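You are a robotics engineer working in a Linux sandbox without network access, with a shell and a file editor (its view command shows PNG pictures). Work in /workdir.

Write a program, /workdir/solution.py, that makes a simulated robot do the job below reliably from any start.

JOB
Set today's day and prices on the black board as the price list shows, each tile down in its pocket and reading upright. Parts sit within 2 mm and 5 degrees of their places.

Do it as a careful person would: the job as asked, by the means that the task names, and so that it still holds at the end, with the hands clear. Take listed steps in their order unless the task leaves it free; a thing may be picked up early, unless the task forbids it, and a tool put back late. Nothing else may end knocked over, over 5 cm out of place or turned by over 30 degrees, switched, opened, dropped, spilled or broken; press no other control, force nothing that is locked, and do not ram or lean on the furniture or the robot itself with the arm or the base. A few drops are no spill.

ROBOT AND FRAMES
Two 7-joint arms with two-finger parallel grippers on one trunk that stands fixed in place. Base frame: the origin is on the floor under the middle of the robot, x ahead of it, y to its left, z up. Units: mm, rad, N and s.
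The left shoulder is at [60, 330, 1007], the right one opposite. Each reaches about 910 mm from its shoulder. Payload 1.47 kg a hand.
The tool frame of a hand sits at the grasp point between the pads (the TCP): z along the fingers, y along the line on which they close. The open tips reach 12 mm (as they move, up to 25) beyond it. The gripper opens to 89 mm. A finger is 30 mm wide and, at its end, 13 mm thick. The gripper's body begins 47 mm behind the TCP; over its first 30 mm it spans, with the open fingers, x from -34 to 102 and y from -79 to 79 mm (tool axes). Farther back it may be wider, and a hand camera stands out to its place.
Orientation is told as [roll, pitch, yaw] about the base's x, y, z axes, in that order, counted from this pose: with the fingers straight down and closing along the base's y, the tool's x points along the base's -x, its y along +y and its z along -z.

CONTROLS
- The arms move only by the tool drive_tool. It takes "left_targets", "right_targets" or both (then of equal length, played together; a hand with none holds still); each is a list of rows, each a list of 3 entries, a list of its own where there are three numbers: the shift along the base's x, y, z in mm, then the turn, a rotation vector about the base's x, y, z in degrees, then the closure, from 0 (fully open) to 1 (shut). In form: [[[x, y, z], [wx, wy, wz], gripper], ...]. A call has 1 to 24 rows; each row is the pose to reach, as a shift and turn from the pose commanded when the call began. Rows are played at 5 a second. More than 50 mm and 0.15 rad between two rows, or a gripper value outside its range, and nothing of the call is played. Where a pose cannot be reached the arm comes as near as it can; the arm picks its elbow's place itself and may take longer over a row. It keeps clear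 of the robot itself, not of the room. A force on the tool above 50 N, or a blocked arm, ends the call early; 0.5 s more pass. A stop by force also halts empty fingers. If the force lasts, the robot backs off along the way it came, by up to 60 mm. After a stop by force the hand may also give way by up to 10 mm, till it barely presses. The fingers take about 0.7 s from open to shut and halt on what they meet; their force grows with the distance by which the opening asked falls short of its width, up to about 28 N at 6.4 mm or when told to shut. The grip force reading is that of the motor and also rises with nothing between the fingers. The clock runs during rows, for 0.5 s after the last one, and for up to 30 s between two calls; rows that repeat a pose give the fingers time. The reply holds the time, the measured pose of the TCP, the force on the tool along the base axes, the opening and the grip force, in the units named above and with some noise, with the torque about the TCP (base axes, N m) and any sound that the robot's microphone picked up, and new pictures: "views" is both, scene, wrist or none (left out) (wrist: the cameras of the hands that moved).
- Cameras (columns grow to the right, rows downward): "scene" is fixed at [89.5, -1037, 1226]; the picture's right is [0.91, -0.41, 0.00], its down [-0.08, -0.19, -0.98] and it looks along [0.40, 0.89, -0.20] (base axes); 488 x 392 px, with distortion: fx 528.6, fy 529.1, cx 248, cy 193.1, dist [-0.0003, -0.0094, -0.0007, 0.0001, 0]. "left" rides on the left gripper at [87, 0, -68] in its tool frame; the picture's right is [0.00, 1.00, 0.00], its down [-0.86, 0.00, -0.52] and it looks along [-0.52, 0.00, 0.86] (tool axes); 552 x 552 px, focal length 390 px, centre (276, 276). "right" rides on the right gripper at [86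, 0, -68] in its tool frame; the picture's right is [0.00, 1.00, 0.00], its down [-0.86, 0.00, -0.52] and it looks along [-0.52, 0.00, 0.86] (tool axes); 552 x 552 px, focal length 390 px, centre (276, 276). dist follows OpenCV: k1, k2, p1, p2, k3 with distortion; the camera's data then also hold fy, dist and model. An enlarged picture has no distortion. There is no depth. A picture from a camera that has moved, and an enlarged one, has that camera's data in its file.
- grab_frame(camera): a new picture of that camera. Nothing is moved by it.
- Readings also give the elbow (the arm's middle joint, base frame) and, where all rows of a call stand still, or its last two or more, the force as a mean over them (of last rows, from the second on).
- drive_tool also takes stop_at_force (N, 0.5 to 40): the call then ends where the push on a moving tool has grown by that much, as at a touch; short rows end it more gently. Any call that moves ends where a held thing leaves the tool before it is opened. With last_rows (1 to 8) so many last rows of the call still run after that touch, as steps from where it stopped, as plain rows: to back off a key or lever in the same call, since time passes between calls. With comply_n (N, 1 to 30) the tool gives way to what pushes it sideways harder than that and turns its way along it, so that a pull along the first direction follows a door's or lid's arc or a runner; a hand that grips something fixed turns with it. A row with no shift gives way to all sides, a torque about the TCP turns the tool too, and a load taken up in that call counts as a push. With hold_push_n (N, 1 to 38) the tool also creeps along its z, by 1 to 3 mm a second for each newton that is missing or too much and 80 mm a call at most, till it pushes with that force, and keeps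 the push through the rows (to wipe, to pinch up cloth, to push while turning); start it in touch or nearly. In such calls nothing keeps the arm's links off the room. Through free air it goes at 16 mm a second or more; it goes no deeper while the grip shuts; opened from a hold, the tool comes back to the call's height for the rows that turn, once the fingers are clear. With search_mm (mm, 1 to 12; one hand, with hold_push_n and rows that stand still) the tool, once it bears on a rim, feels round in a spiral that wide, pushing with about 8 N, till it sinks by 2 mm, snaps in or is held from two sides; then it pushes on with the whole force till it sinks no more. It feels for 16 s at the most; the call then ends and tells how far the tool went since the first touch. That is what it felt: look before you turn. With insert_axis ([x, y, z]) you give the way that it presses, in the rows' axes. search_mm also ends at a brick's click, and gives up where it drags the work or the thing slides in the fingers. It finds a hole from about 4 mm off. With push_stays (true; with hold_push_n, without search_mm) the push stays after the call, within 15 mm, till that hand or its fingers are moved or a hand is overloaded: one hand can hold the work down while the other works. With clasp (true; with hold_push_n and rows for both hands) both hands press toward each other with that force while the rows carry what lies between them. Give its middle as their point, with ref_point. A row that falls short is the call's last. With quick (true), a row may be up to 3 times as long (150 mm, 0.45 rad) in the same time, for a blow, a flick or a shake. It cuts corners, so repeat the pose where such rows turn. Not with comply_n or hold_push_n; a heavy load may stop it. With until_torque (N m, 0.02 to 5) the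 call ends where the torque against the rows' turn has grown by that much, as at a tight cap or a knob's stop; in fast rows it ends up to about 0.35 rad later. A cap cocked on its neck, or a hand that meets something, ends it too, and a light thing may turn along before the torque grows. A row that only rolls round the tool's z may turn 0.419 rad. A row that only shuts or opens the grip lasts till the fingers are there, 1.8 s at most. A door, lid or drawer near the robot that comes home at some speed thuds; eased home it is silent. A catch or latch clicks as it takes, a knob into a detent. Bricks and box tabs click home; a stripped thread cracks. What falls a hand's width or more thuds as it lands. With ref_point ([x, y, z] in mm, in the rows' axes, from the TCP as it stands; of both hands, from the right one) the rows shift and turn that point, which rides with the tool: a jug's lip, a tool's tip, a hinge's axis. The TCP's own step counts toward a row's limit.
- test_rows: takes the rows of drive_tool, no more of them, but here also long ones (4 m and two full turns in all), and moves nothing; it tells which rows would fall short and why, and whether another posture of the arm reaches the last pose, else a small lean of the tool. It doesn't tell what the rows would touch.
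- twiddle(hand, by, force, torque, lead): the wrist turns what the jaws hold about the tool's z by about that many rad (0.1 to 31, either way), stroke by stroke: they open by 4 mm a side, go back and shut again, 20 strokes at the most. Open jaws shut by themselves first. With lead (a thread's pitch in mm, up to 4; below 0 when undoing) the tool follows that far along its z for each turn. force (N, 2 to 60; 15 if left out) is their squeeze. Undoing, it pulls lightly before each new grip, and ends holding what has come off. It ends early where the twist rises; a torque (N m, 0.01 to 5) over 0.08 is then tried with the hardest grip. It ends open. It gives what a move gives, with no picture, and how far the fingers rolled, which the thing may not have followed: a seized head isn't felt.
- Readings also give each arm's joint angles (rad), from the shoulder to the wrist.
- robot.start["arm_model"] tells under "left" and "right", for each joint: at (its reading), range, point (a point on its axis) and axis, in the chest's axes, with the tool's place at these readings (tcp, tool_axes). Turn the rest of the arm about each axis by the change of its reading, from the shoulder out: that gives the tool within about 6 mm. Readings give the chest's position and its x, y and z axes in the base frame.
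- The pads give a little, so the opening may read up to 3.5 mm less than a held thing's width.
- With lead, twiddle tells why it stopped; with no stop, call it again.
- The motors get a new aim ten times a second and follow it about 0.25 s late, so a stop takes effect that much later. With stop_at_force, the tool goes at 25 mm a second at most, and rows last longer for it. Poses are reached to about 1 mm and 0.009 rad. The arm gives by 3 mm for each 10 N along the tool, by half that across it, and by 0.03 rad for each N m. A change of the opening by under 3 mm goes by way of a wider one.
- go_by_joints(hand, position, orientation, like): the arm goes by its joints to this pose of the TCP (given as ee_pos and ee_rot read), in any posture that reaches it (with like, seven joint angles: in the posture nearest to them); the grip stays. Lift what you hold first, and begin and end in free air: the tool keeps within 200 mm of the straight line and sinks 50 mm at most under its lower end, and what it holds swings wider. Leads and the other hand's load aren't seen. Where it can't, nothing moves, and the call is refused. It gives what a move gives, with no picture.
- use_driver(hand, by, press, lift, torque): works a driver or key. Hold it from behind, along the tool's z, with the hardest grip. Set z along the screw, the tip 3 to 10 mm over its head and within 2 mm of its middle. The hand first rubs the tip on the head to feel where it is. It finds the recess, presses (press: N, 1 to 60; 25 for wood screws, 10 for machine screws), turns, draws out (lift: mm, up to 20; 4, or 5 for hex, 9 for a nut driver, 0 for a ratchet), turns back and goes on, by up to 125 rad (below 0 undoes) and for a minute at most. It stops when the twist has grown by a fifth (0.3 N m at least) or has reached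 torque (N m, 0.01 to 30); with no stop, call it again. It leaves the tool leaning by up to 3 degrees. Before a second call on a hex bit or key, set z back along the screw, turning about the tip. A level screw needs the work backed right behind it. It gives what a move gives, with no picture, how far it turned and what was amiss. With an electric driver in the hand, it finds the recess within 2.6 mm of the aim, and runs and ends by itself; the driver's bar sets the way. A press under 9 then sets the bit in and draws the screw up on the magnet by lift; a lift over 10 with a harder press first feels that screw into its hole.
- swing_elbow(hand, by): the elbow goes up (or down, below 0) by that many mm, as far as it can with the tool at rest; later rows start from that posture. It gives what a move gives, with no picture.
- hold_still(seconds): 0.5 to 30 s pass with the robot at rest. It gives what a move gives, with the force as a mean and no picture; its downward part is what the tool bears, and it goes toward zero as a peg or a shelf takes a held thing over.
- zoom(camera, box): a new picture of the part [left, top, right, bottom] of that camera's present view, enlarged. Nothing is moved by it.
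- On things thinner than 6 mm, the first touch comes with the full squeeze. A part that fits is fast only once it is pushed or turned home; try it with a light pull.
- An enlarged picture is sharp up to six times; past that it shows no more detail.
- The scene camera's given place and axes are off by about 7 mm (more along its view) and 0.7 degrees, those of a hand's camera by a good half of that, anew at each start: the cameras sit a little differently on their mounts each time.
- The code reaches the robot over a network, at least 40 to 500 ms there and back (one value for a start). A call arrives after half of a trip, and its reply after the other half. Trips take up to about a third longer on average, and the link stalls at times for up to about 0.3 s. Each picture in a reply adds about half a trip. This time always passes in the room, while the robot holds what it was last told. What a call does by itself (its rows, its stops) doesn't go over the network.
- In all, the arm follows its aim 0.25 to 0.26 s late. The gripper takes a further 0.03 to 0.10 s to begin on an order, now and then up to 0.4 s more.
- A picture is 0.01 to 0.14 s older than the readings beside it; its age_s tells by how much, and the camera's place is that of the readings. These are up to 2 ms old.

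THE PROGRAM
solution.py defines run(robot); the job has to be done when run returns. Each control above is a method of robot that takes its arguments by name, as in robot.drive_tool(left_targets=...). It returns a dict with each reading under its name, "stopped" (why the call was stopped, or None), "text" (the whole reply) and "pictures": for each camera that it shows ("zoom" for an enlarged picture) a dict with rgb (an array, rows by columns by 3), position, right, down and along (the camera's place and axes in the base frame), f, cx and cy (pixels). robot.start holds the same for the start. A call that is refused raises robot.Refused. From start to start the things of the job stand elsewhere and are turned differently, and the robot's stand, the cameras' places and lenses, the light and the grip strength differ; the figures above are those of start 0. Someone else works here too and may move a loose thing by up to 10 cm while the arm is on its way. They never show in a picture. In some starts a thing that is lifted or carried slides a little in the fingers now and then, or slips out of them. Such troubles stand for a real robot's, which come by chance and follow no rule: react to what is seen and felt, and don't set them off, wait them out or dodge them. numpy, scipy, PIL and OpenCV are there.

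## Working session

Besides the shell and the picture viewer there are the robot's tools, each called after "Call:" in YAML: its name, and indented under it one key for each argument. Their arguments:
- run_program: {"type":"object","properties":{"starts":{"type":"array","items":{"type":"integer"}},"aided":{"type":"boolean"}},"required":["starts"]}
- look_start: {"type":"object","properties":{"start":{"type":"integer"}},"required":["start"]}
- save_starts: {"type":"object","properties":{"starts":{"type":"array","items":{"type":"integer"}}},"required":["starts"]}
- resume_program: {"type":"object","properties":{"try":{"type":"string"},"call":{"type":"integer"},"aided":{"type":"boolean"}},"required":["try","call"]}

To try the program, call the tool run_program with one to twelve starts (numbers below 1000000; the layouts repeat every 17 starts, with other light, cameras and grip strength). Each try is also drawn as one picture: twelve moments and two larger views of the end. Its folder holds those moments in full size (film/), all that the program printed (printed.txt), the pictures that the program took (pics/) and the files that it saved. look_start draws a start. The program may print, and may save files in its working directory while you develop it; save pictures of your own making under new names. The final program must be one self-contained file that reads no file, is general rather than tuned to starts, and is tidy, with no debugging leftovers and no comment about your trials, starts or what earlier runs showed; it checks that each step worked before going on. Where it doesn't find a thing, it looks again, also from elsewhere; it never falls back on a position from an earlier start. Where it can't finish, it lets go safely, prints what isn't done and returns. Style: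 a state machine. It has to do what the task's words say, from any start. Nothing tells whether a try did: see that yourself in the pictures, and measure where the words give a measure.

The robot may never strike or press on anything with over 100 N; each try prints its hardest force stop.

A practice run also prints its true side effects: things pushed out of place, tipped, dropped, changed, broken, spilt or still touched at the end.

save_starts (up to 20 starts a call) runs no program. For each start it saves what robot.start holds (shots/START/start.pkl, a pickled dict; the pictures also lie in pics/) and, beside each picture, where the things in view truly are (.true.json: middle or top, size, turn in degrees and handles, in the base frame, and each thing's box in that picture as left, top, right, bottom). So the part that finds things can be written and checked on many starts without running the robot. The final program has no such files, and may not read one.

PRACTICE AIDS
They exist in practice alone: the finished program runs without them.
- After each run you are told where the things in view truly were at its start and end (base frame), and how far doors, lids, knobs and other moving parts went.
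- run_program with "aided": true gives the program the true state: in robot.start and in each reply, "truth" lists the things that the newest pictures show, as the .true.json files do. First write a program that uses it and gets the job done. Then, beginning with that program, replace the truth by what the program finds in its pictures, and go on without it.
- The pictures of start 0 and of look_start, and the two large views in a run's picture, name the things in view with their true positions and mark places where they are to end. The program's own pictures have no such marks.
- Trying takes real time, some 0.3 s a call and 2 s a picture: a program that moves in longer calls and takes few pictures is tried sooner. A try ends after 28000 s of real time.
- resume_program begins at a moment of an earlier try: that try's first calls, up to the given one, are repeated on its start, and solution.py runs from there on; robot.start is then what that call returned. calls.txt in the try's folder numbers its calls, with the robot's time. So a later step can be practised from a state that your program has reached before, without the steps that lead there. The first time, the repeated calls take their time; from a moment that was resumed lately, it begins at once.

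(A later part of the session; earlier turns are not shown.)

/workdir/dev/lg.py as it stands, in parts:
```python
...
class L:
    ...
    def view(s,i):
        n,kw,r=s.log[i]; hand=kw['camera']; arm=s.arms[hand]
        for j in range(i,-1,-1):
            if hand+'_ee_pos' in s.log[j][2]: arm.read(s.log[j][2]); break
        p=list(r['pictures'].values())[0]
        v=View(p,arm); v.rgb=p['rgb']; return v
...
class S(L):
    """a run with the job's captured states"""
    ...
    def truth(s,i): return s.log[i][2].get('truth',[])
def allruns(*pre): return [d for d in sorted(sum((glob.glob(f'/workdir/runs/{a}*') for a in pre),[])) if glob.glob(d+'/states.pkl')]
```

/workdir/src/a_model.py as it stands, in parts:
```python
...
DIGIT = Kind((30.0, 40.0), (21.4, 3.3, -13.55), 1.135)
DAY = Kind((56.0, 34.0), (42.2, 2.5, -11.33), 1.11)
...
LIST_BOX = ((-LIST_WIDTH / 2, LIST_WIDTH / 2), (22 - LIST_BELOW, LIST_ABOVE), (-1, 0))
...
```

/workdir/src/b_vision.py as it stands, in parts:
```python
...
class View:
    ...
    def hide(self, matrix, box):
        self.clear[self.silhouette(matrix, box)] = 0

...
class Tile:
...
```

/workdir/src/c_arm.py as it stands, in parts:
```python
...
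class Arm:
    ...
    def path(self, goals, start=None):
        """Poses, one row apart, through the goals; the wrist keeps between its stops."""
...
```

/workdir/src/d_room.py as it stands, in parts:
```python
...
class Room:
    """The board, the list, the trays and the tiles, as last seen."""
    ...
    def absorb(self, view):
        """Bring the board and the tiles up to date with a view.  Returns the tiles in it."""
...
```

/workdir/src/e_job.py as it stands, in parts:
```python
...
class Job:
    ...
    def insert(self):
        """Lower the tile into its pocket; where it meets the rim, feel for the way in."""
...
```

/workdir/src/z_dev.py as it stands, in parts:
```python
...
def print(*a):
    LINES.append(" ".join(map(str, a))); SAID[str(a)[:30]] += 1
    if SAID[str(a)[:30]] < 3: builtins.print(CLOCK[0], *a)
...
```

```bash
cd /workdir; cat src/e_job.py
```

```text
# ----------------------------------------------------------------------- the state machine

class State(Enum):
    FIND_BOARD = auto()
    READ_LIST = auto()
    CALIBRATE = auto()
    SURVEY = auto()
    PLAN = auto()
    APPROACH = auto()
    INSPECT = auto()
    GRASP = auto()
    CARRY = auto()
    RELOCATE = auto()
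    INSERT = auto()
    PUT_ASIDE = auto()
    SET_DOWN = auto()
    RELEASE = auto()
    RECOVER = auto()
    VERIFY = auto()
    FINISH = auto()
    DONE = auto()


class Job:
    """Each state is a method that does one step, checks it and returns the next state."""

    LIMITS = {State.FIND_BOARD: 6, State.READ_LIST: 3, State.CALIBRATE: 3, State.SURVEY: 6,
              State.RECOVER: 25, State.VERIFY: 6}
    USUAL_LIMIT = 90

    def __init__(self, robot):
        self.robot = robot
        self.arms = [Arm(robot, name) for name in ("left", "right")]
        self.room = Room()
        self.planner = Planner(self.room, self.arms)
        self.visits = Counter()
        self.arm = None         # the arm at work; the other one is parked
        self.list_view = None
        self.move = None
        self.goal = None        # the frame that the carried tile is to get
        self.in_hand = None     # the carried tile's frame in the tool frame
        self.tries = Counter()  # visits of each state since the tile was gripped
        self.verified = False

    def run(self):
        state = State.FIND_BOARD
        while state is not State.DONE:
            self.visits[state] += 1
            self.tries[state] += 1
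            if self.visits[state] > self.LIMITS.get(state, self.USUAL_LIMIT):
                print(f"Giving up: {state.name} was tried too often.")
                state = State.FINISH
            dbg(self, state.name)  # DEV
            try:
                state = getattr(self, state.name.lower())()
            except (Dropped, Stuck, self.robot.Refused) as trouble:
                print(f"{state.name}: {trouble}")
                if self.move:
                    self.move.tile.failed.add(self.move.grip[:4])
                    state = State.PUT_ASIDE if self.arm.holding else State.RECOVER

    # ---- moving and looking

    @property
    def load(self):
        """Points on the carried tile, in the tool frame."""
        return placed(self.in_hand, tile_points(self.move.tile.kind)) if self.arm.holding else ()

    def travel(self, goal):
        goals = self.room.route(self.arm, goal, self.load)
        if goals is None:
            raise Stuck(f"no clear way for the {self.arm.name} hand to {np.round(goal)}")
        self.arm.drive(*goals)

    def park(self, arm):
        x, y, z = arm.shoulder + (350, arm.side * 170, 70)
        goal = Pose(x, y, z, np.clip(arm.turn(arm.pose), 30, 330) + arm.bearing(x, y))
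        arm.play(arm.path(self.room.route(arm, goal) or [goal]))

    def use(self, arm):
        """Make that arm the one at work, and undo any winding-up of its joints."""
        if self.arm and self.arm.holding:
            return
        if arm is not self.arm:
            self.park(next(other for other in self.arms if other is not arm))
            self.arm = arm
        if arm.twist > 0.55 and self.room.sheet is not None:
            low, high = self.room.gaps(arm.pose, FULL_OPENING)
            dbg(self, f"untwist {arm.joints} low {low:.0f} high {high:.0f}")  # DEV
            if arm.twist > 1.1 or high < 45:
                self.park(arm)
            elif low < 55:
                arm.rise(55 - low)
            arm.untwist()
            dbg(self, f"     to {arm.joints}")  # DEV

    def nearest_arm(self, point):
        return min(self.arms, key=lambda arm: np.linalg.norm(point - arm.shoulder))

    def look_at(self, point, turn, distance, leans):
        """A view of the point from that side, with the first lean that the arm can take."""
        arm = self.arm
        self.use(arm)
        for away, lean in itertools.product((distance, 1.3 * distance), leans):
            pose = view_pose(point, turn + arm.bearing(*point[:2]), lean, away)
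            if arm.effort(pose) < 3 and self.room.is_free(arm, pose.raised(-15)):
                goals = self.room.route(arm, pose, self.load)
                if goals:
                    arm.set_opening(0 if arm.holding else FULL_OPENING)
                    arm.play(arm.path([*goals, pose]))
                    return [arm.look()]
        return []

    def turns(self, turns):
        """The wrist turns in the order that suits the working arm's present one."""
        return sorted(turns, reverse=bool(self.arm.turn(self.arm.pose) > 180))

    def look_around(self, point, distance):
        """Views of a place from several sides, one after the other."""
        self.use(self.nearest_arm(point))
        for turn in self.turns((40, 130, 200, 310)):
            yield from self.look_at(point, turn, distance, (15, 30, 0, 45, -15, 60, -30))

    # ---- getting to know the place

    def board_views(self):
        if self.visits[State.FIND_BOARD] == 1:
            yield from (View(self.robot.start["pictures"][arm.name], arm) for arm in self.arms)
        for y in (60, -120, 240, -300, 420):
            self.use(self.nearest_arm((0, y, 0)))
            heading = self.arm.bearing(420, y) + self.arm.side * 25
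            self.travel(Pose(420, y, self.arm.shoulder[2] + 150, heading))
            yield self.arm.look()

    def find_board(self):
        lines = outline(POCKETS, OUTLINE_EXCESS)
        for view in self.board_views():
            for higher in (0, -30, 30):
                rough = spot_board(view, USUAL_COUNTER + BOARD_THICKNESS + higher)
                board, share, count = fit_outline([view], rough, lines, LEVEL, (8, 5, 2.5))
                if share > 0.75 and count > 110:
                    self.room.board = board
                    return State.READ_LIST
        print("The board was not found.")
        return State.FINISH

    def read_list(self):
        room = self.room
        lines = outline(POCKETS, 0.8, LIST_SCALE)
        point = room.board[:3, 3] + (190, -60, 75)
        for aside, lean in ((0, -45), (0, -52), (70, -38), (-70, -45), (170, -45), (-170, -38)):
            self.use(self.nearest_arm(point))
            turn = np.clip(-self.arm.bearing(*(point[:2] - (250, 0))) % 360, 30, 330)
            for view in self.look_at(point + (0, aside, 0), turn, 350, (lean,)):
                sheet, share, count = fit_outline([view], spot_list(view, room.board), lines, FREE,
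                                                  (8, 5, 2.5), ridge=False)
                dbg(self, f"list {desc(sheet)} {share:.2f} {count}")  # DEV
                if share < 0.75 or count < 130:
                    continue
                point = placed(sheet, lines[0].mean(0))
                corners = view.pixels(placed(sheet, lines[0]))
                low, high = corners.min(0), corners.max(0)
                half = (high - low).max() / 2 + 14
                middle = np.clip((low + high) / 2, half, view.clear.shape[0] - half)
                close = self.arm.look([*(middle - half), *(middle + half)])
                sheet, share, _ = fit_outline([close], sheet, lines, FREE, (2.5, 1.5), ridge=False)
                cells = [(sheet @ frame((LIST_SCALE * x, LIST_SCALE * y, 0)), kind)
                         for x, y, kind in POCKETS]
                if share > 0.85 and all(close.shows(*cell) for cell in cells):
                    room.sheet, room.wanted, self.list_view = sheet, [], close
                    for face in (Face(close, *cell) for cell in cells):
                        room.wanted.append(next((known for known in room.wanted
                                                 if known.likeness(face) > 0.96), face))
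                    dbg(self, f"wanted {[room.wanted.index(face) for face in room.wanted]}")  # DEV
                    return State.CALIBRATE
        print("The price list could not be read.")
        return State.FINISH

    def calibrate(self):
        """Find how the cameras really sit on the hands, from views of the board all round."""
        room, views = self.room, []
        pockets = placed(room.board, (45, -5))
        for arm in sorted(self.arms, key=lambda arm: arm is not self.arm):
            self.use(arm)
            for turn in self.turns((30, 105, 180, 255, 330)):
                leans = {30: (-20, -30, -10, -40), 180: (30, 20, 40, 10, 50)}.get(
                    turn, (0, 10, -10, 20, -20, 30, -30, 45))
                views += self.look_at(pockets, turn, 200, leans)
        lines = outline(POCKETS, OUTLINE_EXCESS)
        sheet_from_camera = relative(self.list_view.camera, room.sheet)
        board, share, _ = fit_outline(views, room.board, lines, LEVEL, (14, 8, 4, 2, 1.5),
                                      calibrate=self.arms)
        dbg(self, f"calibrated on {len(views)} share {share:.2f} {desc(board)} {[arm.mount.round(2).tolist() for arm in self.arms]}")  # DEV
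        if share < 0.7 or {view.arm for view in views} != set(self.arms):
            for arm in self.arms:
                arm.mount = np.zeros(6)
            return State.FIND_BOARD
        room.board, room.sheet = board, self.list_view.camera @ sheet_from_camera
        room.lettering = Lettering(views, board)
        return State.SURVEY

    def survey(self):
        """Look over the counter; each later survey looks closer, and from new sides."""
        room, again = self.room, self.visits[State.SURVEY] - 1
        stations = [(20, 330, 30, 380), (130, 350, 180, 330), (-30, 340, 200, 370)]
        if again:
            turn = (70 * again) % 300 + 30
            stations = [(ahead, aside, 180 if ahead > 0 else turn, 300)
                        for ahead, way in ((-70, 1), (150, -1)) for aside in (40, 260, 480)[::way]]
        for tile in room.tiles:
            tile.failed = set()
        for arm in sorted(self.arms, key=lambda arm: arm is not self.arm):
            self.use(arm)
            views = []
            for ahead, aside, turn, distance in stations:
                point = room.board[:3, 3] + (ahead, arm.side * aside, 0)
                leans = (30, 45, 55, 15, 0) if 90 < turn < 270 else (0, -15, -30, 15)
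                views += self.look_at(point, turn, distance, leans)
            for view in views:
                room.absorb_tray(view)
            for view in views:
                room.absorb(view)
        dbg_tiles(self)  # DEV
        return State.PLAN

    # ---- moving a tile

    def carry_pose(self, pose, tile_frame, kind):
        """The pose, raised so that the tile which it holds there is at carrying height."""
        lowest = placed(tile_frame, tile_points(kind))[:, 2].min()
        return pose.raised(max(self.room.board[2, 3] + CARRY_HEIGHT - lowest, 16))

    def is_feasible(self, move):
        """Whether there are clear ways for the whole move, and the arm can follow them."""
        room, tile, arm = self.room, move.tile, move.grip.arm
        goal = room.board @ move.place
        pick, put = move.grip.pose(tile.frame), move.grip.pose(goal)
        lifted = self.carry_pose(pick, tile.frame, tile.kind)
        load = local(pick.tool, tile.points)
        there = room.route(arm, pick.raised(LOOK_HEIGHT))
        across = room.route(arm, self.carry_pose(put, goal, tile.kind), load, lifted)
        dbg(self, f"try {arm.name} {move.grip[2:]} tile {tile.face and room.wanted.index(tile.face)} {desc(tile.frame)} -> pocket {move.pocket} {desc(goal)} routes {there and len(there)} {across and len(across)}")  # DEV
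        return there and across and arm.can_follow(arm.path([*there, pick, lifted, *across, put]))

    def plan(self):
        self.move = None
        if not self.room.open_pockets():
            return State.VERIFY
        while move := self.planner.next_move(self.arm):
            self.use(move.grip.arm)
            if self.is_feasible(move):
                self.move = move
                return State.APPROACH
            move.tile.failed.add(move.grip[:4])
        return State.SURVEY

    def hover_over_tile(self):
        tile, grip = self.move.tile, self.move.grip
        if grip.arm is not self.arm:
            self.use(grip.arm)
        self.arm.set_opening(grip.width + grip.slack)
        self.travel(grip.pose(tile.frame).raised(LOOK_HEIGHT))

    def still_as_planned(self, before, face):
        tile, grip = self.move.tile, self.move.grip
        offset = relative(before, tile.frame)
        return (tile.face is face and np.hypot(*offset[:2, 3]) < 8 and abs(yaw_of(offset)) < 8
                and tilt_of(offset) < 12 and tile.allows(grip)
                and self.planner.cost(grip, tile.frame, tile) < np.inf)

    def approach(self):
        """Go over the tile and make sure that it is the right one and still lies there."""
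        tile = self.move.tile
        before, face = tile.frame, tile.face
        self.hover_over_tile()
        if tile not in self.room.absorb(self.arm.look()):
            return State.INSPECT
        dbg(self, f"close {desc(tile.frame)} misfit {tile.misfit:.3f} was {desc(before)}")  # DEV
        return State.GRASP if self.still_as_planned(before, face) else State.PLAN

    def inspect(self):
        """The tile was not made out from above: look at its place from other sides."""
        tile = self.move.tile
        before, face = tile.frame, tile.face
        for view in self.look_around(before[:3, 3], 240):
            if tile in self.room.absorb(view):
                if not self.still_as_planned(before, face):
                    return State.PLAN
                self.hover_over_tile()
                return State.GRASP
            if tile not in self.room.tiles:
                break
        self.room.tiles = [other for other in self.room.tiles if other is not tile]
        dbg_tiles(self)  # DEV
        return State.PLAN

    def grasp(self):
        arm, tile, grip = self.arm, self.move.tile, self.move.grip
        pose = grip.pose(tile.frame)
        if arm.lower(pose, grip.depth + 3):
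            print("The fingers met something on their way down.")
            dbg(self, f"touch {arm.pose.z - pose.z:.1f} above")  # DEV
            tile.failed.add(grip.footing)
            arm.rise(LOOK_HEIGHT)
            return State.INSPECT
        arm.work_fingers(0)
        least = grip.width if grip.angle % 90 == 0 else min(tile.kind.size)
        if not least - 3.5 < arm.opening < grip.width + 3.5:
            print(f"The fingers closed to {arm.opening} mm, not on the tile's sides.")
            tile.failed.add(grip[:4])
            arm.work_fingers(max(arm.opening, grip.width) + grip.slack)
            arm.rise(LOOK_HEIGHT)
            return State.INSPECT
        arm.holding, self.tries = True, Counter()
        self.in_hand = between_pads(relative(arm.tool, tile.frame), grip)
        self.room.tiles.remove(tile)
        arm.drive(self.carry_pose(pose, tile.frame, tile.kind))
        return State.CARRY

    def pose_for(self, goal):
        """The pose that puts the carried tile at the goal."""
        return Pose.of(goal @ np.linalg.inv(self.in_hand))

    def measure_in_hand(self, view):
        """Find how the tile now sits between the pads, if its face can be made out."""
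        face = self.move.tile.face
        if face is None or self.move.grip.angle % 90:
            return
        x, y, z = self.in_hand[:3, :3]          # the tool's axes, in the tile's frame
        freedoms = np.block([[np.array([x, z, y]), np.zeros((3, 3))], [np.zeros(3), y]])
        near = [(0, 0), (0, 3), (0, 6), (0, 9), (0, -3), (4, 0), (8, 0), (-6, 0)]
        far = itertools.product(range(-18, 19, 3), range(-3, 10, 3))
        for slides, doubts in ((near, (1, 8, 1, 2)), (far, (4, 8, 1, 15))):
            guess = min((view.tool @ nudged(self.in_hand, slide @ freedoms[:2]) for slide in slides),
                        key=lambda guess: np.square(face.misfit(view, guess, 1.6)).sum())
            _, guess = face.align(view, guess, freedoms[1:3], doubts[1:3], (1.6,))
            misfit, seen = face.align(view, guess, freedoms, doubts, (0.6,))
            dbg(self, f"in hand misfit {misfit:.3f} change {relative(view.tool, seen)[:3, 3] - self.in_hand[:3, 3]} pitch {tilt_of(relative(self.in_hand, relative(view.tool, seen))):.1f}" + " NOT SEEN" * (misfit > STILL_THERE))  # DEV
            if misfit < STILL_THERE:
                self.in_hand = between_pads(relative(view.tool, seen), self.move.grip)
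                return

    def measure_pocket(self, view):
        """Correct the goal by the outlines in the view.  Returns False if they are not there."""
        room = self.room
        view.hide(view.tool @ self.in_hand, np.add(tile_box(self.move.tile.kind), (-1.5, 1.5)))
        for tile in room.tiles:
            view.hide(tile.frame, np.add(tile_box(tile.kind), (-1, 1)))
        lines = outline([POCKETS[index] for index in room.open_pockets()], OUTLINE_EXCESS)
        board, share, count = fit_outline([view], room.board, lines, SHIFTS[:2], (3, 1.5))
        dbg(self, f"board share {share:.2f} n {count} shift {relative(room.board, board)[:2, 3]}")  # DEV
        if share > 0.6 and count >= 10:
            self.goal = board @ self.move.place
        return share > 0.45 or view.count_visible(placed(room.board, lines[0])) < 14

    def carry(self):
        """Bring the tile over its goal, then measure both in one picture."""
        arm, room, move, board = self.arm, self.room, self.move, self.room.board
        self.goal = board @ move.place
        self.travel(self.carry_pose(self.pose_for(self.goal), self.goal, move.tile.kind))
        view = arm.look()
        self.measure_in_hand(view)
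        located = room.track_board(view)
        if room.board is not board and self.tries[State.CARRY] < 8:
            return State.CARRY
        if move.pocket is None:
            return State.SET_DOWN
        if not (self.measure_pocket(view) or located or self.tries[State.RELOCATE]):
            return State.RELOCATE
        pose = self.pose_for(self.goal)
        if arm.effort(pose) == np.inf or min(room.gaps(pose.raised(2.5), move.grip.width)) < -1:
            raise Stuck("the tile sits too awkwardly in the fingers for its pocket")
        return State.INSERT

    def relocate(self):
        """The pocket is not where it should be: look at the whole board again."""
        for view in self.look_around(self.room.board[:3, 3], 280):
            if self.room.track_board(view):
                break
        return State.CARRY

    def underside(self):
        """The height of the carried tile's underside above the board."""
        return (self.arm.tool @ self.in_hand)[2, 3] - TILE_THICKNESS - self.room.board[2, 3]

    def insert(self):
        """Lower the tile into its pocket; where it meets the rim, feel for the way in."""
        arm = self.arm
        arm.lower(self.pose_for(self.goal).raised(-1.5), POCKET_DEPTH + 4.5, force=7)
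        height = self.underside()
        dbg(self, f"lowered touched {bool(arm.stopped)} underside {height:.1f} off {arm.tool[:2, 3] - self.pose_for(self.goal)[:2]}")  # DEV
        if -4 <= height < 4:
            arm.feel_in(3)
            dbg(self, f"searched underside {self.underside():.1f} off {arm.tool[:2, 3] - self.pose_for(self.goal)[:2]}")  # DEV
        if self.underside() < max(-4, min(height, 4) - 4):
            return State.RELEASE
        print("The tile did not go into its pocket.")
        arm.rise(max(CARRY_HEIGHT - self.underside(), 12))
        return {1: State.CARRY, 2: State.RELOCATE}.get(self.tries[State.INSERT], State.PUT_ASIDE)

    def put_aside(self):
        """The carried tile cannot go where it should: choose where to leave it for a new grip."""
        arm, room, tile = self.arm, self.room, self.move.tile

        def awkwardness(spot):
            pose = self.pose_for(spot)
            return arm.effort(pose) + abs(arm.turn(pose) - arm.turn(arm.pose)) / 100

        spots = [spot for spot in sorted(self.planner.spots(tile), key=awkwardness)[:1]
                 if awkwardness(spot) < np.inf] + [tile.frame]
        if self.tries[State.PUT_ASIDE] > len(spots):
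            self.let_go()
            return State.RECOVER
        place = relative(room.board, spots[self.tries[State.PUT_ASIDE] - 1])
        self.move = self.move._replace(place=place, pocket=None)
        return State.CARRY

    def let_go(self):
        """Lower the carried tile straight down until it rests on something, and open."""
        arm = self.arm
        with suppress(Stuck, Dropped):
            arm.lower(arm.pose.raised(-self.underside() - BOARD_THICKNESS - 4), 40)
        arm.work_fingers(max(arm.opening, self.move.grip.width) + 8)
        arm.rise(LOOK_HEIGHT)

    def set_down(self):
        """Lower the tile till it is felt to rest."""
        for below in (4, 14):
            if self.arm.lower(self.pose_for(self.goal).raised(-below), 10):
                dbg(self, f"set down underside {self.underside():.1f}")  # DEV
                return State.RELEASE
        raise Stuck("the tile found nothing to rest on")

    def release(self):
        """Open, withdraw and see how the tile lies."""
        arm, tile = self.arm, self.move.tile
        tile.frame, tile.grain, tile.failed = self.goal, np.inf, set()
        self.room.tiles.append(tile)
        arm.work_fingers(arm.opening + (10 if self.move.pocket is None else SEAT_SLACK))
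        arm.rise(LOOK_HEIGHT)
        shown = self.room.absorb(arm.look())
        dbg(self, f"released seen {tile in shown} {desc(relative(self.goal, tile.frame))} misfit {tile.misfit:.3f}")  # DEV
        return State.PLAN if tile in shown else State.RECOVER

    def recover(self):
        """After a slip, a blocked move or an unseen release: get clear and see what lies below."""
        arm = self.arm
        below = np.array([*arm.tool[:2, 3], self.room.counter + TILE_THICKNESS])
        arm.rise(max(self.room.board[2, 3] + 90 - arm.pose.z, 10))
        for view in itertools.islice(self.look_around(below, 240), 3):
            self.room.absorb(view)
        dbg_tiles(self)  # DEV
        return State.PLAN

    def verify(self):
        """See every tile in its pocket, in new pictures."""
        room = self.room
        for tile in room.tiles:
            tile.grain = np.inf
        for view in self.look_around(placed(room.board, (45, 0)), 215):
            room.absorb(view)
            dbg(self, "verify " + " | ".join(f"{p} {relative(room.seat(p), t.frame)[:3, 3]} {t.grain:.1f}" for p in range(10) for t in room.on_pocket(p)))  # DEV
            if all(any(tile.grain < 0.8 and room.sits_in(tile, pocket) for tile in room.tiles)
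                   for pocket in range(len(POCKETS))):
                self.verified = True
                return State.FINISH
        return State.PLAN

    def finish(self):
        """Let go of anything still held, take the hands away and tell how things stand."""
        troubles = Dropped, Stuck, self.robot.Refused
        if self.arm and self.arm.holding:
            with suppress(*troubles):
                self.let_go()
        for arm in self.arms:
            with suppress(*troubles):
                self.park(arm)
        if self.verified:
            print("The day and all prices are set.")
        else:
            pockets = self.room.open_pockets() if self.room.wanted else range(len(POCKETS))
            print("Not done:", ", ".join(POCKET_NAMES[pocket] for pocket in pockets)
                  or "the last check of the board")
        return State.DONE


def run(robot):
    Job(robot).run()
```

```bash
cd /workdir; cat src/z_dev.py; cat dev/lg.py; cat dev/capture.py; cat dev/build.sh; cat dev/ed.py; cat dev/pp.py; cat dev/drops.py; cat dev/odd.sh; ps aux | grep capture | head
```

```text
def desc(m):
    return f"({m[0,3]:.1f} {m[1,3]:.1f} {m[2,3]:.1f} y{yaw_of(m):.1f} t{tilt_of(m):.1f})"
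def dbg(job, text):
    import time
    LINES.append(f"[{CLOCK[0]} t{CLOCK[1]:.0f} cpu{time.process_time():.0f}] {text}")
def dbg_tiles(job):
    for t in job.room.tiles:
        dbg(job, f"   tile {job.room.wanted.index(t.face) if t.face else None} {desc(t.frame)} misfit {t.misfit:.3f} grain {t.grain:.2f}")
    for t in job.room.trays:
        dbg(job, f"   tray {desc(t)}")
DROPS = 8
CLOCK = [0, 0.0]
LINES = []
SAID = Counter()
import builtins
def print(*a):
    LINES.append(" ".join(map(str, a))); SAID[str(a)[:30]] += 1
    if SAID[str(a)[:30]] < 3: builtins.print(CLOCK[0], *a)
class Tap:
    def __init__(s, robot):
        s.r, s.start, s.Refused, s.log = robot, robot.start, robot.Refused, [("start", {}, robot.start)]
        s.drops = DROPS * ("truth" in robot.start); s.rng = np.random.default_rng(int(abs(robot.start["pictures"]["left"]["rgb"].astype(float).sum())))
    def __getattr__(s, name):
        def call(**kw):
            import sys
            stack, f = [], sys._getframe()
            while f: stack.append(f.f_code.co_name); f = f.f_back
            key = next((k for k in kw if k.endswith("_targets")), None)
            if name == "drive_tool" and "travel" in stack and "carry" in stack and s.drops and len(kw[key]) > 6 and s.rng.random() < 0.55:
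                s.drops -= 1
                rows = kw[key]; k = int(s.rng.integers(max(1, len(rows) // 4), len(rows)))
                rows = [r if i < k else [r[0], r[1], 0.3] for i, r in enumerate(rows)][:k + 3]
                rep = s.r.drive_tool(**{key: rows}); s.log.append((name, {key: rows}, rep)); CLOCK[0] += 1
                LINES.append(f"      TEST DROP at row {k} of {len(kw[key])}")
                kw = {key: [[[0, 0, 15], [0, 0, 0], 0.3]] + [[[0, 0, 15], [0, 0, 0], 1.0]] * 5}
                rep = s.r.drive_tool(**kw); rep["stopped"] = "test drop"
            else:
                rep = getattr(s.r, name)(**kw)
            CLOCK[0] += 1; CLOCK[1] = rep.get("time", CLOCK[1])
            s.log.append((name, kw, rep))
            odd = [l for l in rep["text"].split("\n") if any(w in l for w in ("stopped", "short", "sound", "thud", "click", "heard")) and "changed by as much" not in l and "sank and bears" not in l]
            if odd: LINES.append(f"      ! {CLOCK[0]} {name} {odd}")
            return rep
        return call
_run = run
def run(robot):
    import pickle
    np.set_printoptions(suppress=True, precision=2, linewidth=200)
    tap = Tap(robot)
    try:
        _run(tap)
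    finally:
        for _, _, rep in tap.log:
            for p in rep.get("pictures", {}).values():
                p["rgb"] = cv2.imencode(".png", np.asarray(p["rgb"]))[1]
        open("dbg.txt", "w").write("\n".join(LINES) + "\n")
        pickle.dump(tap.log, open("log.pkl", "wb"))
"""offline access to a logged run"""
import sys,json,glob,pickle,time
import numpy as np, cv2
for f in ('a_model','b_vision','c_arm','d_room','e_job'): exec(compile(open(f'/workdir/src/{f}.py').read(),f,'exec'))
from vis import save
np.set_printoptions(suppress=True,linewidth=200,precision=2)
def desc(m): return f"({m[0,3]:.1f} {m[1,3]:.1f} {m[2,3]:.1f} y{yaw_of(m):.1f} t{tilt_of(m):.1f})"
def dbg(*a): pass
def dbg_tiles(*a): pass
def loadlog(run):
    if not run.startswith('/'): run=glob.glob(f'/workdir/runs/{run}*')[0]
    log=pickle.load(open(run+'/log.pkl','rb'))
    for _,_,r in log:
        for p in r.get('pictures',{}).values(): p['rgb']=cv2.imdecode(p['rgb'],cv2.IMREAD_UNCHANGED)
    return log
class Fake:
    class Refused(Exception): pass
    def __init__(s,log): s.start=log[0][2]
class L:
    def __init__(s,run,mounts=None):
        s.log=loadlog(run); s.arms={n:Arm(Fake(s.log),n) for n in('left','right')}
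        if mounts is not None:
            for a,m in zip(s.arms.values(),mounts): a.mount=np.array(m,float)
    def view(s,i):
        n,kw,r=s.log[i]; hand=kw['camera']; arm=s.arms[hand]
        for j in range(i,-1,-1):
            if hand+'_ee_pos' in s.log[j][2]: arm.read(s.log[j][2]); break
        p=list(r['pictures'].values())[0]
        v=View(p,arm); v.rgb=p['rgb']; return v
    def pics(s): return [i for i,(n,kw,r) in enumerate(s.log) if n in('grab_frame','zoom')]
class S(L):
    """a run with the job's captured states"""
    def __init__(s,run):
        s.dir=run if run.startswith('/') else glob.glob(f'/workdir/runs/{run}*')[0]
        s.states=pickle.load(open(s.dir+'/states.pkl','rb')); last=s.states[max(s.states)]
        super().__init__(s.dir,last['mounts']); s.name=s.dir.split('/')[-1]
        z=max(i for i in s.states if s.log[i][0]=='zoom'); v=s.view(z); sheet=last['sheet']; s.wanted=[]
        for x,y,k in POCKETS:
            f=Face(v,sheet@frame((LIST_SCALE*x,LIST_SCALE*y,0)),k)
            s.wanted.append(next((w for w in s.wanted if w.likeness(f)>0.96),f))
    def tile(s,t): return Tile(t['frame'],DAY if t['day'] else DIGIT,None if t['face'] is None else s.wanted[t['face']],t['misfit'],t['grain'])
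    def room(s,i):
        st=s.states[i]; r=Room(); r.board,r.sheet,r.trays,r.wanted=st['board'],st['sheet'],list(st['trays']),s.wanted
        r.tiles=[s.tile(t) for t in st['tiles']]; return r
    def move(s,i):
        m=s.states[i]['move']; t=s.tile(m['tile']); return Move(t,Grip(s.arms[m['grip'][0]],t.kind,*m['grip'][1:]),m['goal'],m['pocket'])
    def truth(s,i): return s.log[i][2].get('truth',[])
def allruns(*pre): return [d for d in sorted(sum((glob.glob(f'/workdir/runs/{a}*') for a in pre),[])) if glob.glob(d+'/states.pkl')]
"""replay a logged run through the solution it ran with; save the job's state at each picture"""
import sys,glob,pickle,os,io,contextlib
import numpy as np, cv2
def go(d):
    log=pickle.load(open(d+'/log.pkl','rb'))
    for _,_,r in log:
        for p in r.get('pictures',{}).values(): p['rgb']=cv2.imdecode(p['rgb'],cv2.IMREAD_UNCHANGED)
    g={}; exec(compile(open(d+'/solution.py').read(),'s','exec'),g)
    states={}
    class R:
        class Refused(Exception): pass
        start=log[0][2]; i=0
        def __getattr__(s,name):
            def call(**kw):
                if log[s.i+1][0]!=name: raise s.Refused('replay')
                s.i+=1
                if s.i+1<len(log) and log[s.i+1][2].get('stopped')=='test drop': s.i+=1
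                if name in('grab_frame','zoom'):
                    room=job.room; w=room.wanted
                    T=lambda t:dict(frame=t.frame.copy(),day=t.kind.size[0]>50,face=w.index(t.face) if t.face else None,misfit=t.misfit,grain=t.grain)
                    f=sys._getframe(); names=[]
                    while f: names.append(f.f_code.co_name); f=f.f_back
                    m=job.move
                    states[s.i]=dict(stack=names[1:8],board=room.board,sheet=room.sheet,trays=list(room.trays),tiles=[T(t) for t in room.tiles],
                        mounts=[a.mount.copy() for a in job.arms],holding=job.arm.holding,in_hand=job.in_hand,
                        move=m and dict(tile=T(m.tile),grip=(m.grip.arm.name,*m.grip[2:]),goal=room.board@m.place,pocket=m.pocket))
                return log[s.i][2]
            return call
    r=R(); job=g['Job'](r)
    with contextlib.redirect_stdout(io.StringIO()):
        try: job.run()
        except Exception as e: print('ERR',e,file=sys.stderr)
    pickle.dump(states,open(d+'/states.pkl','wb')); print(d,r.i,len(log)-1,flush=True)
for d in sorted(sum((glob.glob(f'/workdir/runs/{a}*') for a in sys.argv[1:]),[])):
    if not os.path.exists(d+'/states.pkl'): go(d)
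#!/bin/bash
cd /workdir/src
if [ "$1" = final ]; then cat a_model.py b_vision.py c_arm.py d_room.py e_job.py | grep -v '# DEV' > ../solution.py
else cat a_model.py b_vision.py c_arm.py d_room.py e_job.py z_dev.py > ../solution.py; fi
python3 -c "import runpy; runpy.run_path('/workdir/solution.py')" && wc -l ../solution.py
def edit(p,*pairs):
    p='/workdir/src/'+p
    s=open(p).read()
    for a,b in pairs:
        if isinstance(a,tuple):
            i=s.index(a[0]); j=s.index(a[1],i); s=s[:i]+b+s[j:]
        else:
            assert s.count(a)==1,(p,a,s.count(a)); s=s.replace(a,b)
    open(p,'w').write(s)
"""montage of pictures: pp.py out run:call run:call ..."""
import sys; sys.path.insert(0,'/workdir/dev')
from lg import *
ims=[];cache={}
for a in sys.argv[2:]:
    run,i=a.split(':'); log=cache.setdefault(run,None) or loadlog(run); cache[run]=log
    p=list(log[int(i)][2]['pictures'].values())[0]['rgb'].copy()
    p=cv2.resize(p,(552,552)); cv2.putText(p,a,(5,18),0,0.6,(255,255,0),2); ims.append(p)
c=min(3,len(ims)) if len(ims)!=4 else 2
while len(ims)%c: ims.append(ims[0]*0)
cv2.imwrite(sys.argv[1],np.vstack([np.hstack(ims[k:k+c]) for k in range(0,len(ims),c)])[...,::-1])
"""where dropped tiles landed (truth) and what happened next"""
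import sys,glob,pickle,re; sys.path.insert(0,'/workdir/dev')
from lg import *
for d in sorted(sum((glob.glob(f'/workdir/runs/{a}*') for a in sys.argv[1:]),[])):
    log=pickle.load(open(d+'/log.pkl','rb')); out=[]
    for i,(n,kw,r) in enumerate(log):
        if r.get('stopped')=='test drop':
            h='left' if 'left_targets' in kw else 'right'; p=np.array(r[h+'_ee_pos'])
            T=[t for j in range(i+1,min(i+12,len(log))) if log[j][0]=='grab_frame' for t in log[j][2]['truth'] if 'tile' in t['name']]
            odd=[t for t in T if t['centre'][2] not in(861,)and np.hypot(*(np.array(t['centre'])-p)[:2])<75] or T
            t=min(odd,key=lambda t:np.hypot(*(np.array(t['centre'])-p)[:2])-100*(t['tilt']>3)) if odd else None
            out.append(f"{i}:z{t['centre'][2]:.0f}t{t['tilt']}" if t else f'{i}:?')
    print(d[14:],*out,'|',open(d+'/dbg.txt').read().split('\n')[-2][:60])
#!/bin/bash
# anomalies in runs
for d in /workdir/runs/$1*; do f=$d/dbg.txt; [ -f $f ] || f=$d/printed.txt; echo "=== $d"; grep -nE '^[A-Za-z]|  ! |INSPECT|RECOVER|touch [0-9-]|NOT SEEN|seen False|Traceback|pitch [0-9]{2}' $f | grep -v "all prices are set"| cut -c1-200 | head -${2:-14}; done
agent     4896  0.0  0.0   4320  2636 ?        S    14:20   0:00 grep capture
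```

```bash
cd /workdir; ls runs/015*/states.pkl; cat dev/vis.py | head -20; python3 dev/pp.py /tmp/a.png 015_start22:135 015_start22:137 015_start22:139 015_start33:170 015_start33:173 015_start33:175
```

```text
runs/015_start22/states.pkl
runs/015_start29/states.pkl
runs/015_start33/states.pkl
runs/015_start34/states.pkl
runs/015_start35/states.pkl
runs/015_start36/states.pkl
import numpy as np, cv2, json, pickle
def load(run,name):
    d=json.load(open(f'{run}/pics/{name}.json')); d={k:(np.array(v) if isinstance(v,list) else v) for k,v in d.items()}
    d['rgb']=cv2.imread(f'{run}/pics/{name}.png')[:,:,::-1].copy(); return d
def proj(p,P):
    d=np.asarray(P,float)-p['position']; z=d@p['along']
    return np.stack([p['cx']+p['f']*(d@p['right'])/z,p['cy']+p['f']*(d@p['down'])/z],-1)
def rect(p,org,ex,ey,w,h,res,off=-0.5):
    u=(np.arange(int(w*res))+.5)/res-w/2; v=h/2-(np.arange(int(h*res))+.5)/res
    P=np.array(org,float)+u[None,:,None]*np.array(ex)+v[:,None,None]*np.array(ey)
    q=(proj(p,P)+off).astype(np.float32)
    return cv2.remap(p['rgb'],q[...,0],q[...,1],cv2.INTER_CUBIC)
def ax(yaw):
    a=np.radians(yaw); return np.array([np.cos(a),np.sin(a),0]),np.array([-np.sin(a),np.cos(a),0])
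def save(n,im): cv2.imwrite(n,im[:,:,::-1] if im.ndim==3 else im)
```

View /tmp/a.png

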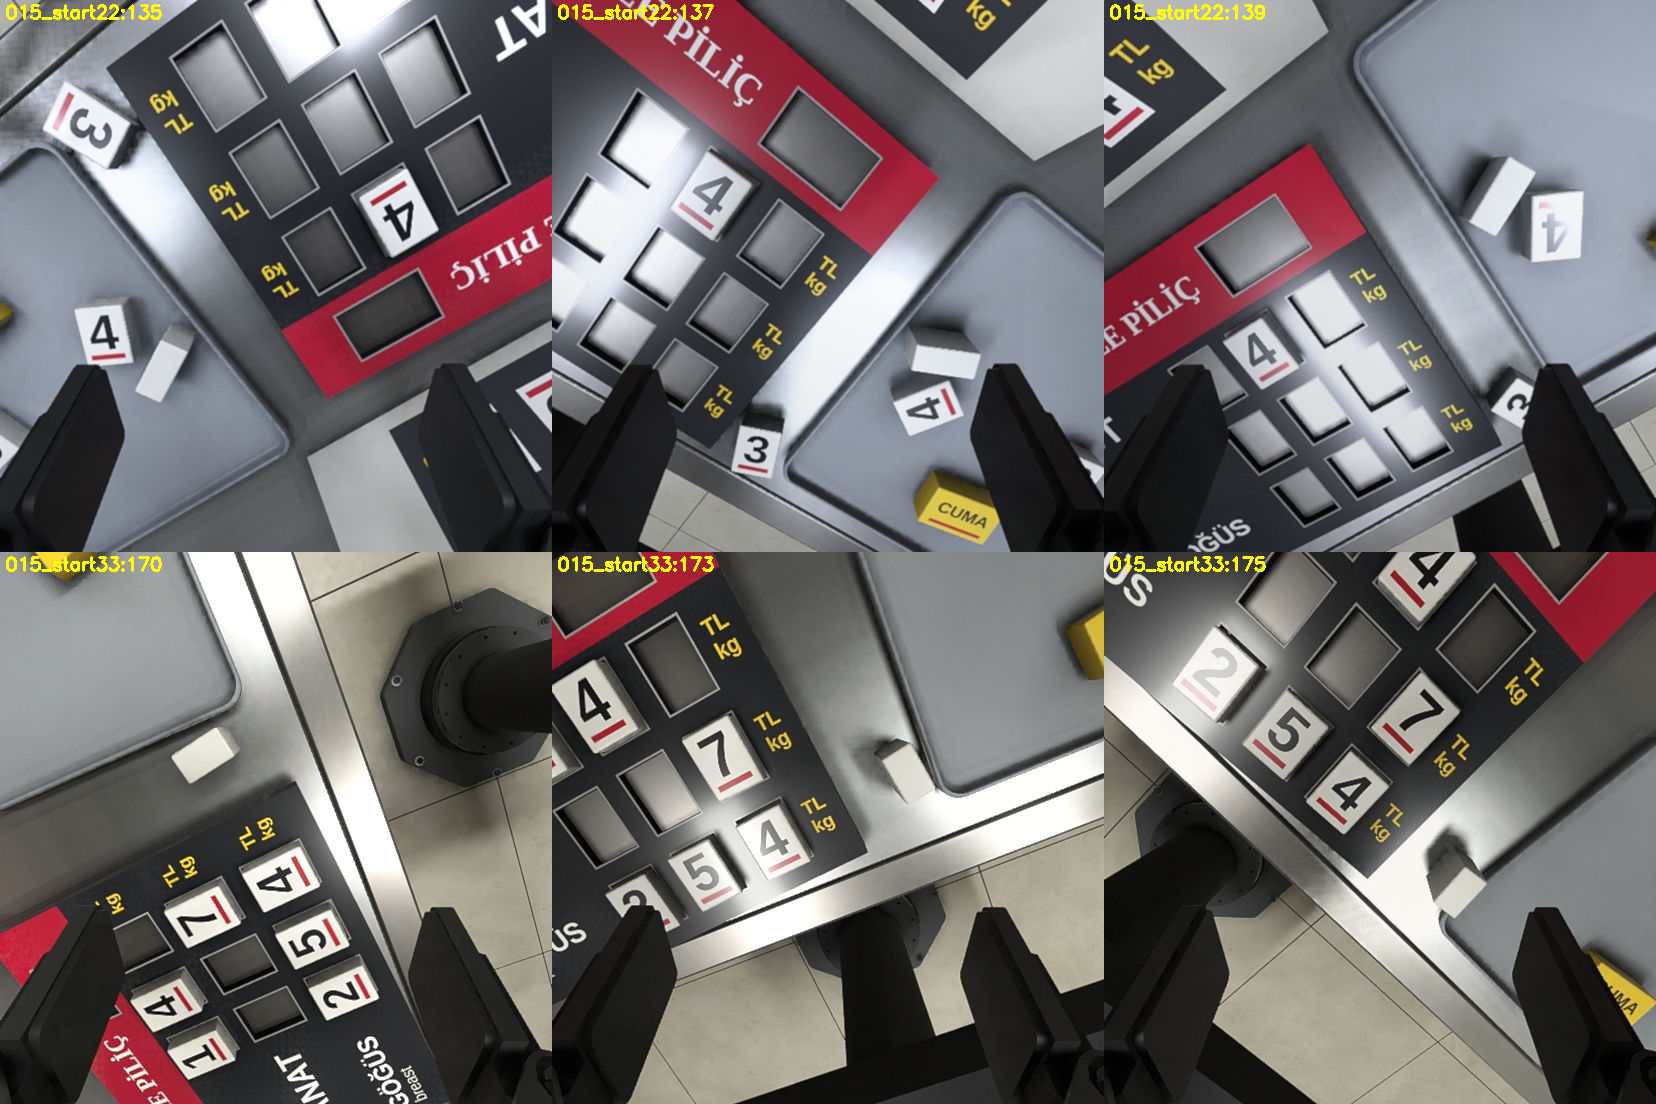

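```bash
cd /workdir; cat > dev/tum_data.py <<'E'
"""collect the recover view triples of runs: pickled for quick experiments"""
import sys; sys.path.insert(0,'/workdir/dev')
from lg import *
def cases(*pre):
    for d in allruns(*pre):
        s=S(d); groups=[]
        for i,st in s.states.items():
            if 'recover' in st['stack'] or 'search' in st['stack']:
                if groups and i-groups[-1][-1]<=6 and len(groups[-1])<3: groups[-1].append(i)
                else: groups.append([i])
        for g in groups:
            nxt=min([i for i in s.states if i>g[-1]],default=g[-1])
            views=[s.view(i) for i in g]; room=s.room(g[0])
            for v in views:
                v.hide(room.sheet,LIST_BOX)
            room.track_board=lambda v:None
            for v in views: room.absorb(v)
            T={}
            for i in g:
                for t in s.truth(i):
                    if 'tile' in t['name']: T[t['name']]=t
            yield s.name,g,views,room,list(T.values())
if __name__=='__main__':
    for name,g,views,room,T in cases('015'):
        missing=Counter(room.wanted)-Counter(t.face for t in room.tiles)
        print(name,g,'missing',[room.wanted.index(f) for f in missing.elements()],[(t['name'],t['centre'],t['tilt']) for t in T if t['tilt']>8],flush=True)
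E
python3 dev/tum_data.py
```

```text
015_start22 [68, 70, 72] missing [] []
015_start22 [96, 99, 101] missing [3] []
015_start22 [112, 115, 117] missing [3] []
015_start22 [135, 137, 139] missing [3] []
015_start22 [189, 191, 193] missing [3] []
015_start22 [218, 220, 222] missing [3] []
015_start22 [233, 235, 237] missing [2, 3] [('number four tile', [569.0, -206.0, 856.0], 157)]
015_start22 [263, 265, 267] missing [2, 3] [('number four tile', [569.0, -206.0, 856.0], 157)]
015_start29 [56, 58, 60] missing [3] []
015_start29 [71, 73, 75] missing [3] []
015_start29 [111, 113, 115] missing [3, 6] [('number seven tile', [617.0, 302.0, 853.0], 180)]
015_start29 [139, 141, 143] missing [2, 3, 6] [('number four tile', [561.0, -81.0, 849.0], 180), ('number seven tile', [617.0, 302.0, 853.0], 180)]
015_start29 [167, 169, 171] missing [2, 3, 6] [('number four tile', [561.0, -81.0, 849.0], 180), ('number seven tile', [617.0, 302.0, 853.0], 180)]
015_start29 [210, 212, 214] missing [2, 3, 6] [('number four tile', [561.0, -81.0, 849.0], 180), ('number seven tile', [617.0, 302.0, 853.0], 180)]
015_start33 [83, 85, 87] missing [] []
015_start33 [126, 129, 131] missing [] []
015_start33 [170, 173, 175] missing [5] [('number three tile', [546.0, -151.0, 860.0], 90)]
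015_start33 [189, 191, 193] missing [5] [('number three tile', [546.0, -151.0, 860.0], 90)]
015_start33 [206, 208, 210] missing [5] [('number five tile', [647.0, -55.0, 864.0], 11), ('number three tile', [546.0, -151.0, 860.0], 90)]
015_start33 [236, 238, 241] missing [5] [('number three tile', [546.0, -151.0, 860.0], 90)]
015_start33 [266, 269, 271] missing [5] [('tuesday tile', [572.0, 191.0, 857.0], 44), ('number three tile', [546.0, -151.0, 860.0], 90)]
015_start33 [315, 317, 319] missing [4, 5] [('number three tile', [546.0, -151.0, 860.0], 90)]
015_start34 [70, 73, 75] missing [] []
015_start34 [127, 129, 131] missing [] []
015_start34 [157, 159, 161] missing [] []
015_start34 [172, 175, 177] missing [] []
015_start34 [247, 249, 251] missing [] [('number four tile', [646.0, -60.0, 857.0], 25)]
015_start34 [295, 297, 299] missing [] []
015_start34 [323, 325, 327] missing [] []
015_start34 [339, 341, 343] missing [] [('number two tile', [598.0, -92.0, 857.0], 14)]
015_start35 [59, 61, 63] missing [] []
015_start35 [84, 86, 88] missing [] []
015_start35 [99, 101, 103] missing [] []
015_start35 [127, 129, 131] missing [] []
015_start35 [157, 159, 161] missing [5] [('number three tile', [590.0, -343.0, 864.0], 90)]
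015_start35 [185, 187, 189] missing [5] [('number four tile', [687.0, -85.0, 865.0], 19), ('number three tile', [590.0, -343.0, 864.0], 90)]
015_start35 [252, 254, 256] missing [5] [('number three tile', [590.0, -343.0, 864.0], 90), ('number seven tile', [677.0, 138.0, 857.0], 22)]
015_start35 [267, 269, 271] missing [5] [('number three tile', [590.0, -343.0, 864.0], 90), ('number seven tile', [674.0, 134.0, 856.0], 19)]
015_start35 [324, 326, 328] missing [5] [('number three tile', [590.0, -343.0, 864.0], 90)]
015_start36 [56, 58, 60] missing [] []
015_start36 [83, 85, 87] missing [] [('number five tile', [577.0, 122.0, 867.0], 9)]
015_start36 [99, 102, 104] missing [] []
015_start36 [122, 124, 127] missing [] []
015_start36 [169, 171, 173] missing [] []
015_start36 [196, 198, 200] missing [1] [('number one tile', [565.0, 94.0, 878.0], 29)]
015_start36 [230, 232, 235] missing [] []
015_start36 [273, 275, 277] missing [3] []
```

```bash
cd /workdir; cat > dev/tum_cache.py <<'E'
import sys; sys.path.insert(0,'/workdir/dev')
from tum_data import *
import os
os.makedirs('/tmp/tum',exist_ok=True)
for name,g,views,room,T in cases(*sys.argv[1:]):
    s=None
    pickle.dump(dict(name=name,g=g,tiles=[(t.frame,t.kind==DAY,None if t.face is None else room.wanted.index(t.face)) for t in room.tiles],trays=room.trays,board=room.board,sheet=room.sheet),open(f'/tmp/tum/{name}_{g[0]:03d}.pkl','wb'))
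E
python3 dev/tum_cache.py 015
cat > dev/tum1.py <<'E'
import sys; sys.path.insert(0,'/workdir/dev')
from lg import *
def load(pat='*'):
    cache={}
    for f in sorted(glob.glob(f'/tmp/tum/{pat}.pkl')):
        c=pickle.load(open(f,'rb'))
        if c['name'] not in cache: cache={c['name']:S(c['name'])}
        s=cache[c['name']]; room=Room(); room.board,room.sheet,room.trays,room.wanted=c['board'],c['sheet'],c['trays'],s.wanted
        room.tiles=[Tile(m,DAY if d else DIGIT,None if k is None else s.wanted[k],0,0) for m,d,k in c['tiles']]
        T={(t['name'],tuple(t['centre'])):t for i in c['g'] for t in s.truth(i) if 'tile' in t['name']}
        yield c['name'],c['g'],[s.view(i) for i in c['g']],room,list(T.values())
if __name__=='__main__':
    for name,g,views,room,T in load():
        odd=[t for t in T if t['tilt']>60]
        if odd: print(name,g,[(t['name'],t['centre'],t['tilt'],{k:v for k,v in t.items() if k not in('name','centre','tilt','box')}) for t in odd])
E
python3 dev/tum1.py | cut -c1-420
```

```text
015_start22 [135, 137, 139] [('number five tile', [663.0, -249.0, 859.0], 90, {'size': [30.0, 40.0, 18.0], 'yaw': -118.0, 'foot_top_z': [844.0, 874.0]})]
015_start22 [189, 191, 193] [('number five tile', [663.0, -249.0, 859.0], 90, {'size': [30.0, 40.0, 18.0], 'yaw': -151.0, 'foot_top_z': [844.0, 874.0]})]
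015_start22 [218, 220, 222] [('number five tile', [663.0, -249.0, 859.0], 90, {'size': [30.0, 40.0, 18.0], 'yaw': -150.0, 'foot_top_z': [844.0, 874.0]})]
015_start22 [233, 235, 237] [('number five tile', [663.0, -249.0, 859.0], 90, {'size': [30.0, 40.0, 18.0], 'yaw': -151.0, 'foot_top_z': [844.0, 874.0]}), ('number four tile', [569.0, -206.0, 856.0], 157, {'size': [30.0, 40.0, 18.0], 'yaw': 0.0, 'foot_top_z': [840.0, 872.0]})]
015_start22 [263, 265, 267] [('number five tile', [663.0, -249.0, 859.0], 90, {'size': [30.0, 40.0, 18.0], 'yaw': -151.0, 'foot_top_z': [844.0, 874.0]}), ('number four tile', [569.0, -206.0, 856.0], 157, {'size': [30.0, 40.0, 18.0], 'yaw': 0.0, 'foot_top_z': [840.0, 872.0]})]
015_start29 [111, 113, 115] [('number seven tile', [617.0, 302.0, 853.0], 180, {'size': [30.0, 40.0, 18.0], 'yaw': -26.0, 'foot_top_z': [844.0, 862.0]})]
015_start29 [139, 141, 143] [('number seven tile', [617.0, 302.0, 853.0], 180, {'size': [30.0, 40.0, 18.0], 'yaw': -26.0, 'foot_top_z': [844.0, 862.0]}), ('number four tile', [561.0, -81.0, 849.0], 180, {'size': [30.0, 40.0, 18.0], 'yaw': 98.0, 'foot_top_z': [840.0, 858.0]})]
015_start29 [167, 169, 171] [('number seven tile', [617.0, 302.0, 853.0], 180, {'size': [30.0, 40.0, 18.0], 'yaw': -26.0, 'foot_top_z': [844.0, 862.0]}), ('number four tile', [561.0, -81.0, 849.0], 180, {'size': [30.0, 40.0, 18.0], 'yaw': 98.0, 'foot_top_z': [840.0, 858.0]})]
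015_start29 [210, 212, 214] [('number seven tile', [617.0, 302.0, 853.0], 180, {'size': [30.0, 40.0, 18.0], 'yaw': -26.0, 'foot_top_z': [844.0, 862.0]}), ('number four tile', [561.0, -81.0, 849.0], 180, {'size': [30.0, 40.0, 18.0], 'yaw': 98.0, 'foot_top_z': [840.0, 858.0]})]
015_start33 [170, 173, 175] [('number three tile', [546.0, -151.0, 860.0], 90, {'size': [30.0, 40.0, 18.0], 'yaw': -171.0, 'foot_top_z': [840.0, 880.0]})]
015_start33 [189, 191, 193] [('number three tile', [546.0, -151.0, 860.0], 90, {'size': [30.0, 40.0, 18.0], 'yaw': -171.0, 'foot_top_z': [840.0, 880.0]})]
015_start33 [206, 208, 210] [('number three tile', [546.0, -151.0, 860.0], 90, {'size': [30.0, 40.0, 18.0], 'yaw': -171.0, 'foot_top_z': [840.0, 880.0]})]
015_start33 [236, 238, 241] [('number three tile', [546.0, -151.0, 860.0], 90, {'size': [30.0, 40.0, 18.0], 'yaw': -171.0, 'foot_top_z': [840.0, 880.0]})]
015_start33 [266, 269, 271] [('number three tile', [546.0, -151.0, 860.0], 90, {'size': [30.0, 40.0, 18.0], 'yaw': -171.0, 'foot_top_z': [840.0, 880.0]})]
015_start33 [315, 317, 319] [('number three tile', [546.0, -151.0, 860.0], 90, {'size': [30.0, 40.0, 18.0], 'yaw': -171.0, 'foot_top_z': [840.0, 880.0]})]
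015_start35 [157, 159, 161] [('number three tile', [590.0, -343.0, 864.0], 90, {'size': [30.0, 40.0, 18.0], 'yaw': 85.0, 'foot_top_z': [844.0, 884.0]})]
015_start35 [185, 187, 189] [('number three tile', [590.0, -343.0, 864.0], 90, {'size': [30.0, 40.0, 18.0], 'yaw': 85.0, 'foot_top_z': [844.0, 884.0]})]
015_start35 [252, 254, 256] [('number three tile', [590.0, -343.0, 864.0], 90, {'size': [30.0, 40.0, 18.0], 'yaw': 85.0, 'foot_top_z': [844.0, 884.0]})]
015_start35 [267, 269, 271] [('number three tile', [590.0, -343.0, 864.0], 90, {'size': [30.0, 40.0, 18.0], 'yaw': 85.0, 'foot_top_z': [844.0, 884.0]})]
015_start35 [324, 326, 328] [('number three tile', [590.0, -343.0, 864.0], 90, {'size': [30.0, 40.0, 18.0], 'yaw': 85.0, 'foot_top_z': [844.0, 884.0]})]
```

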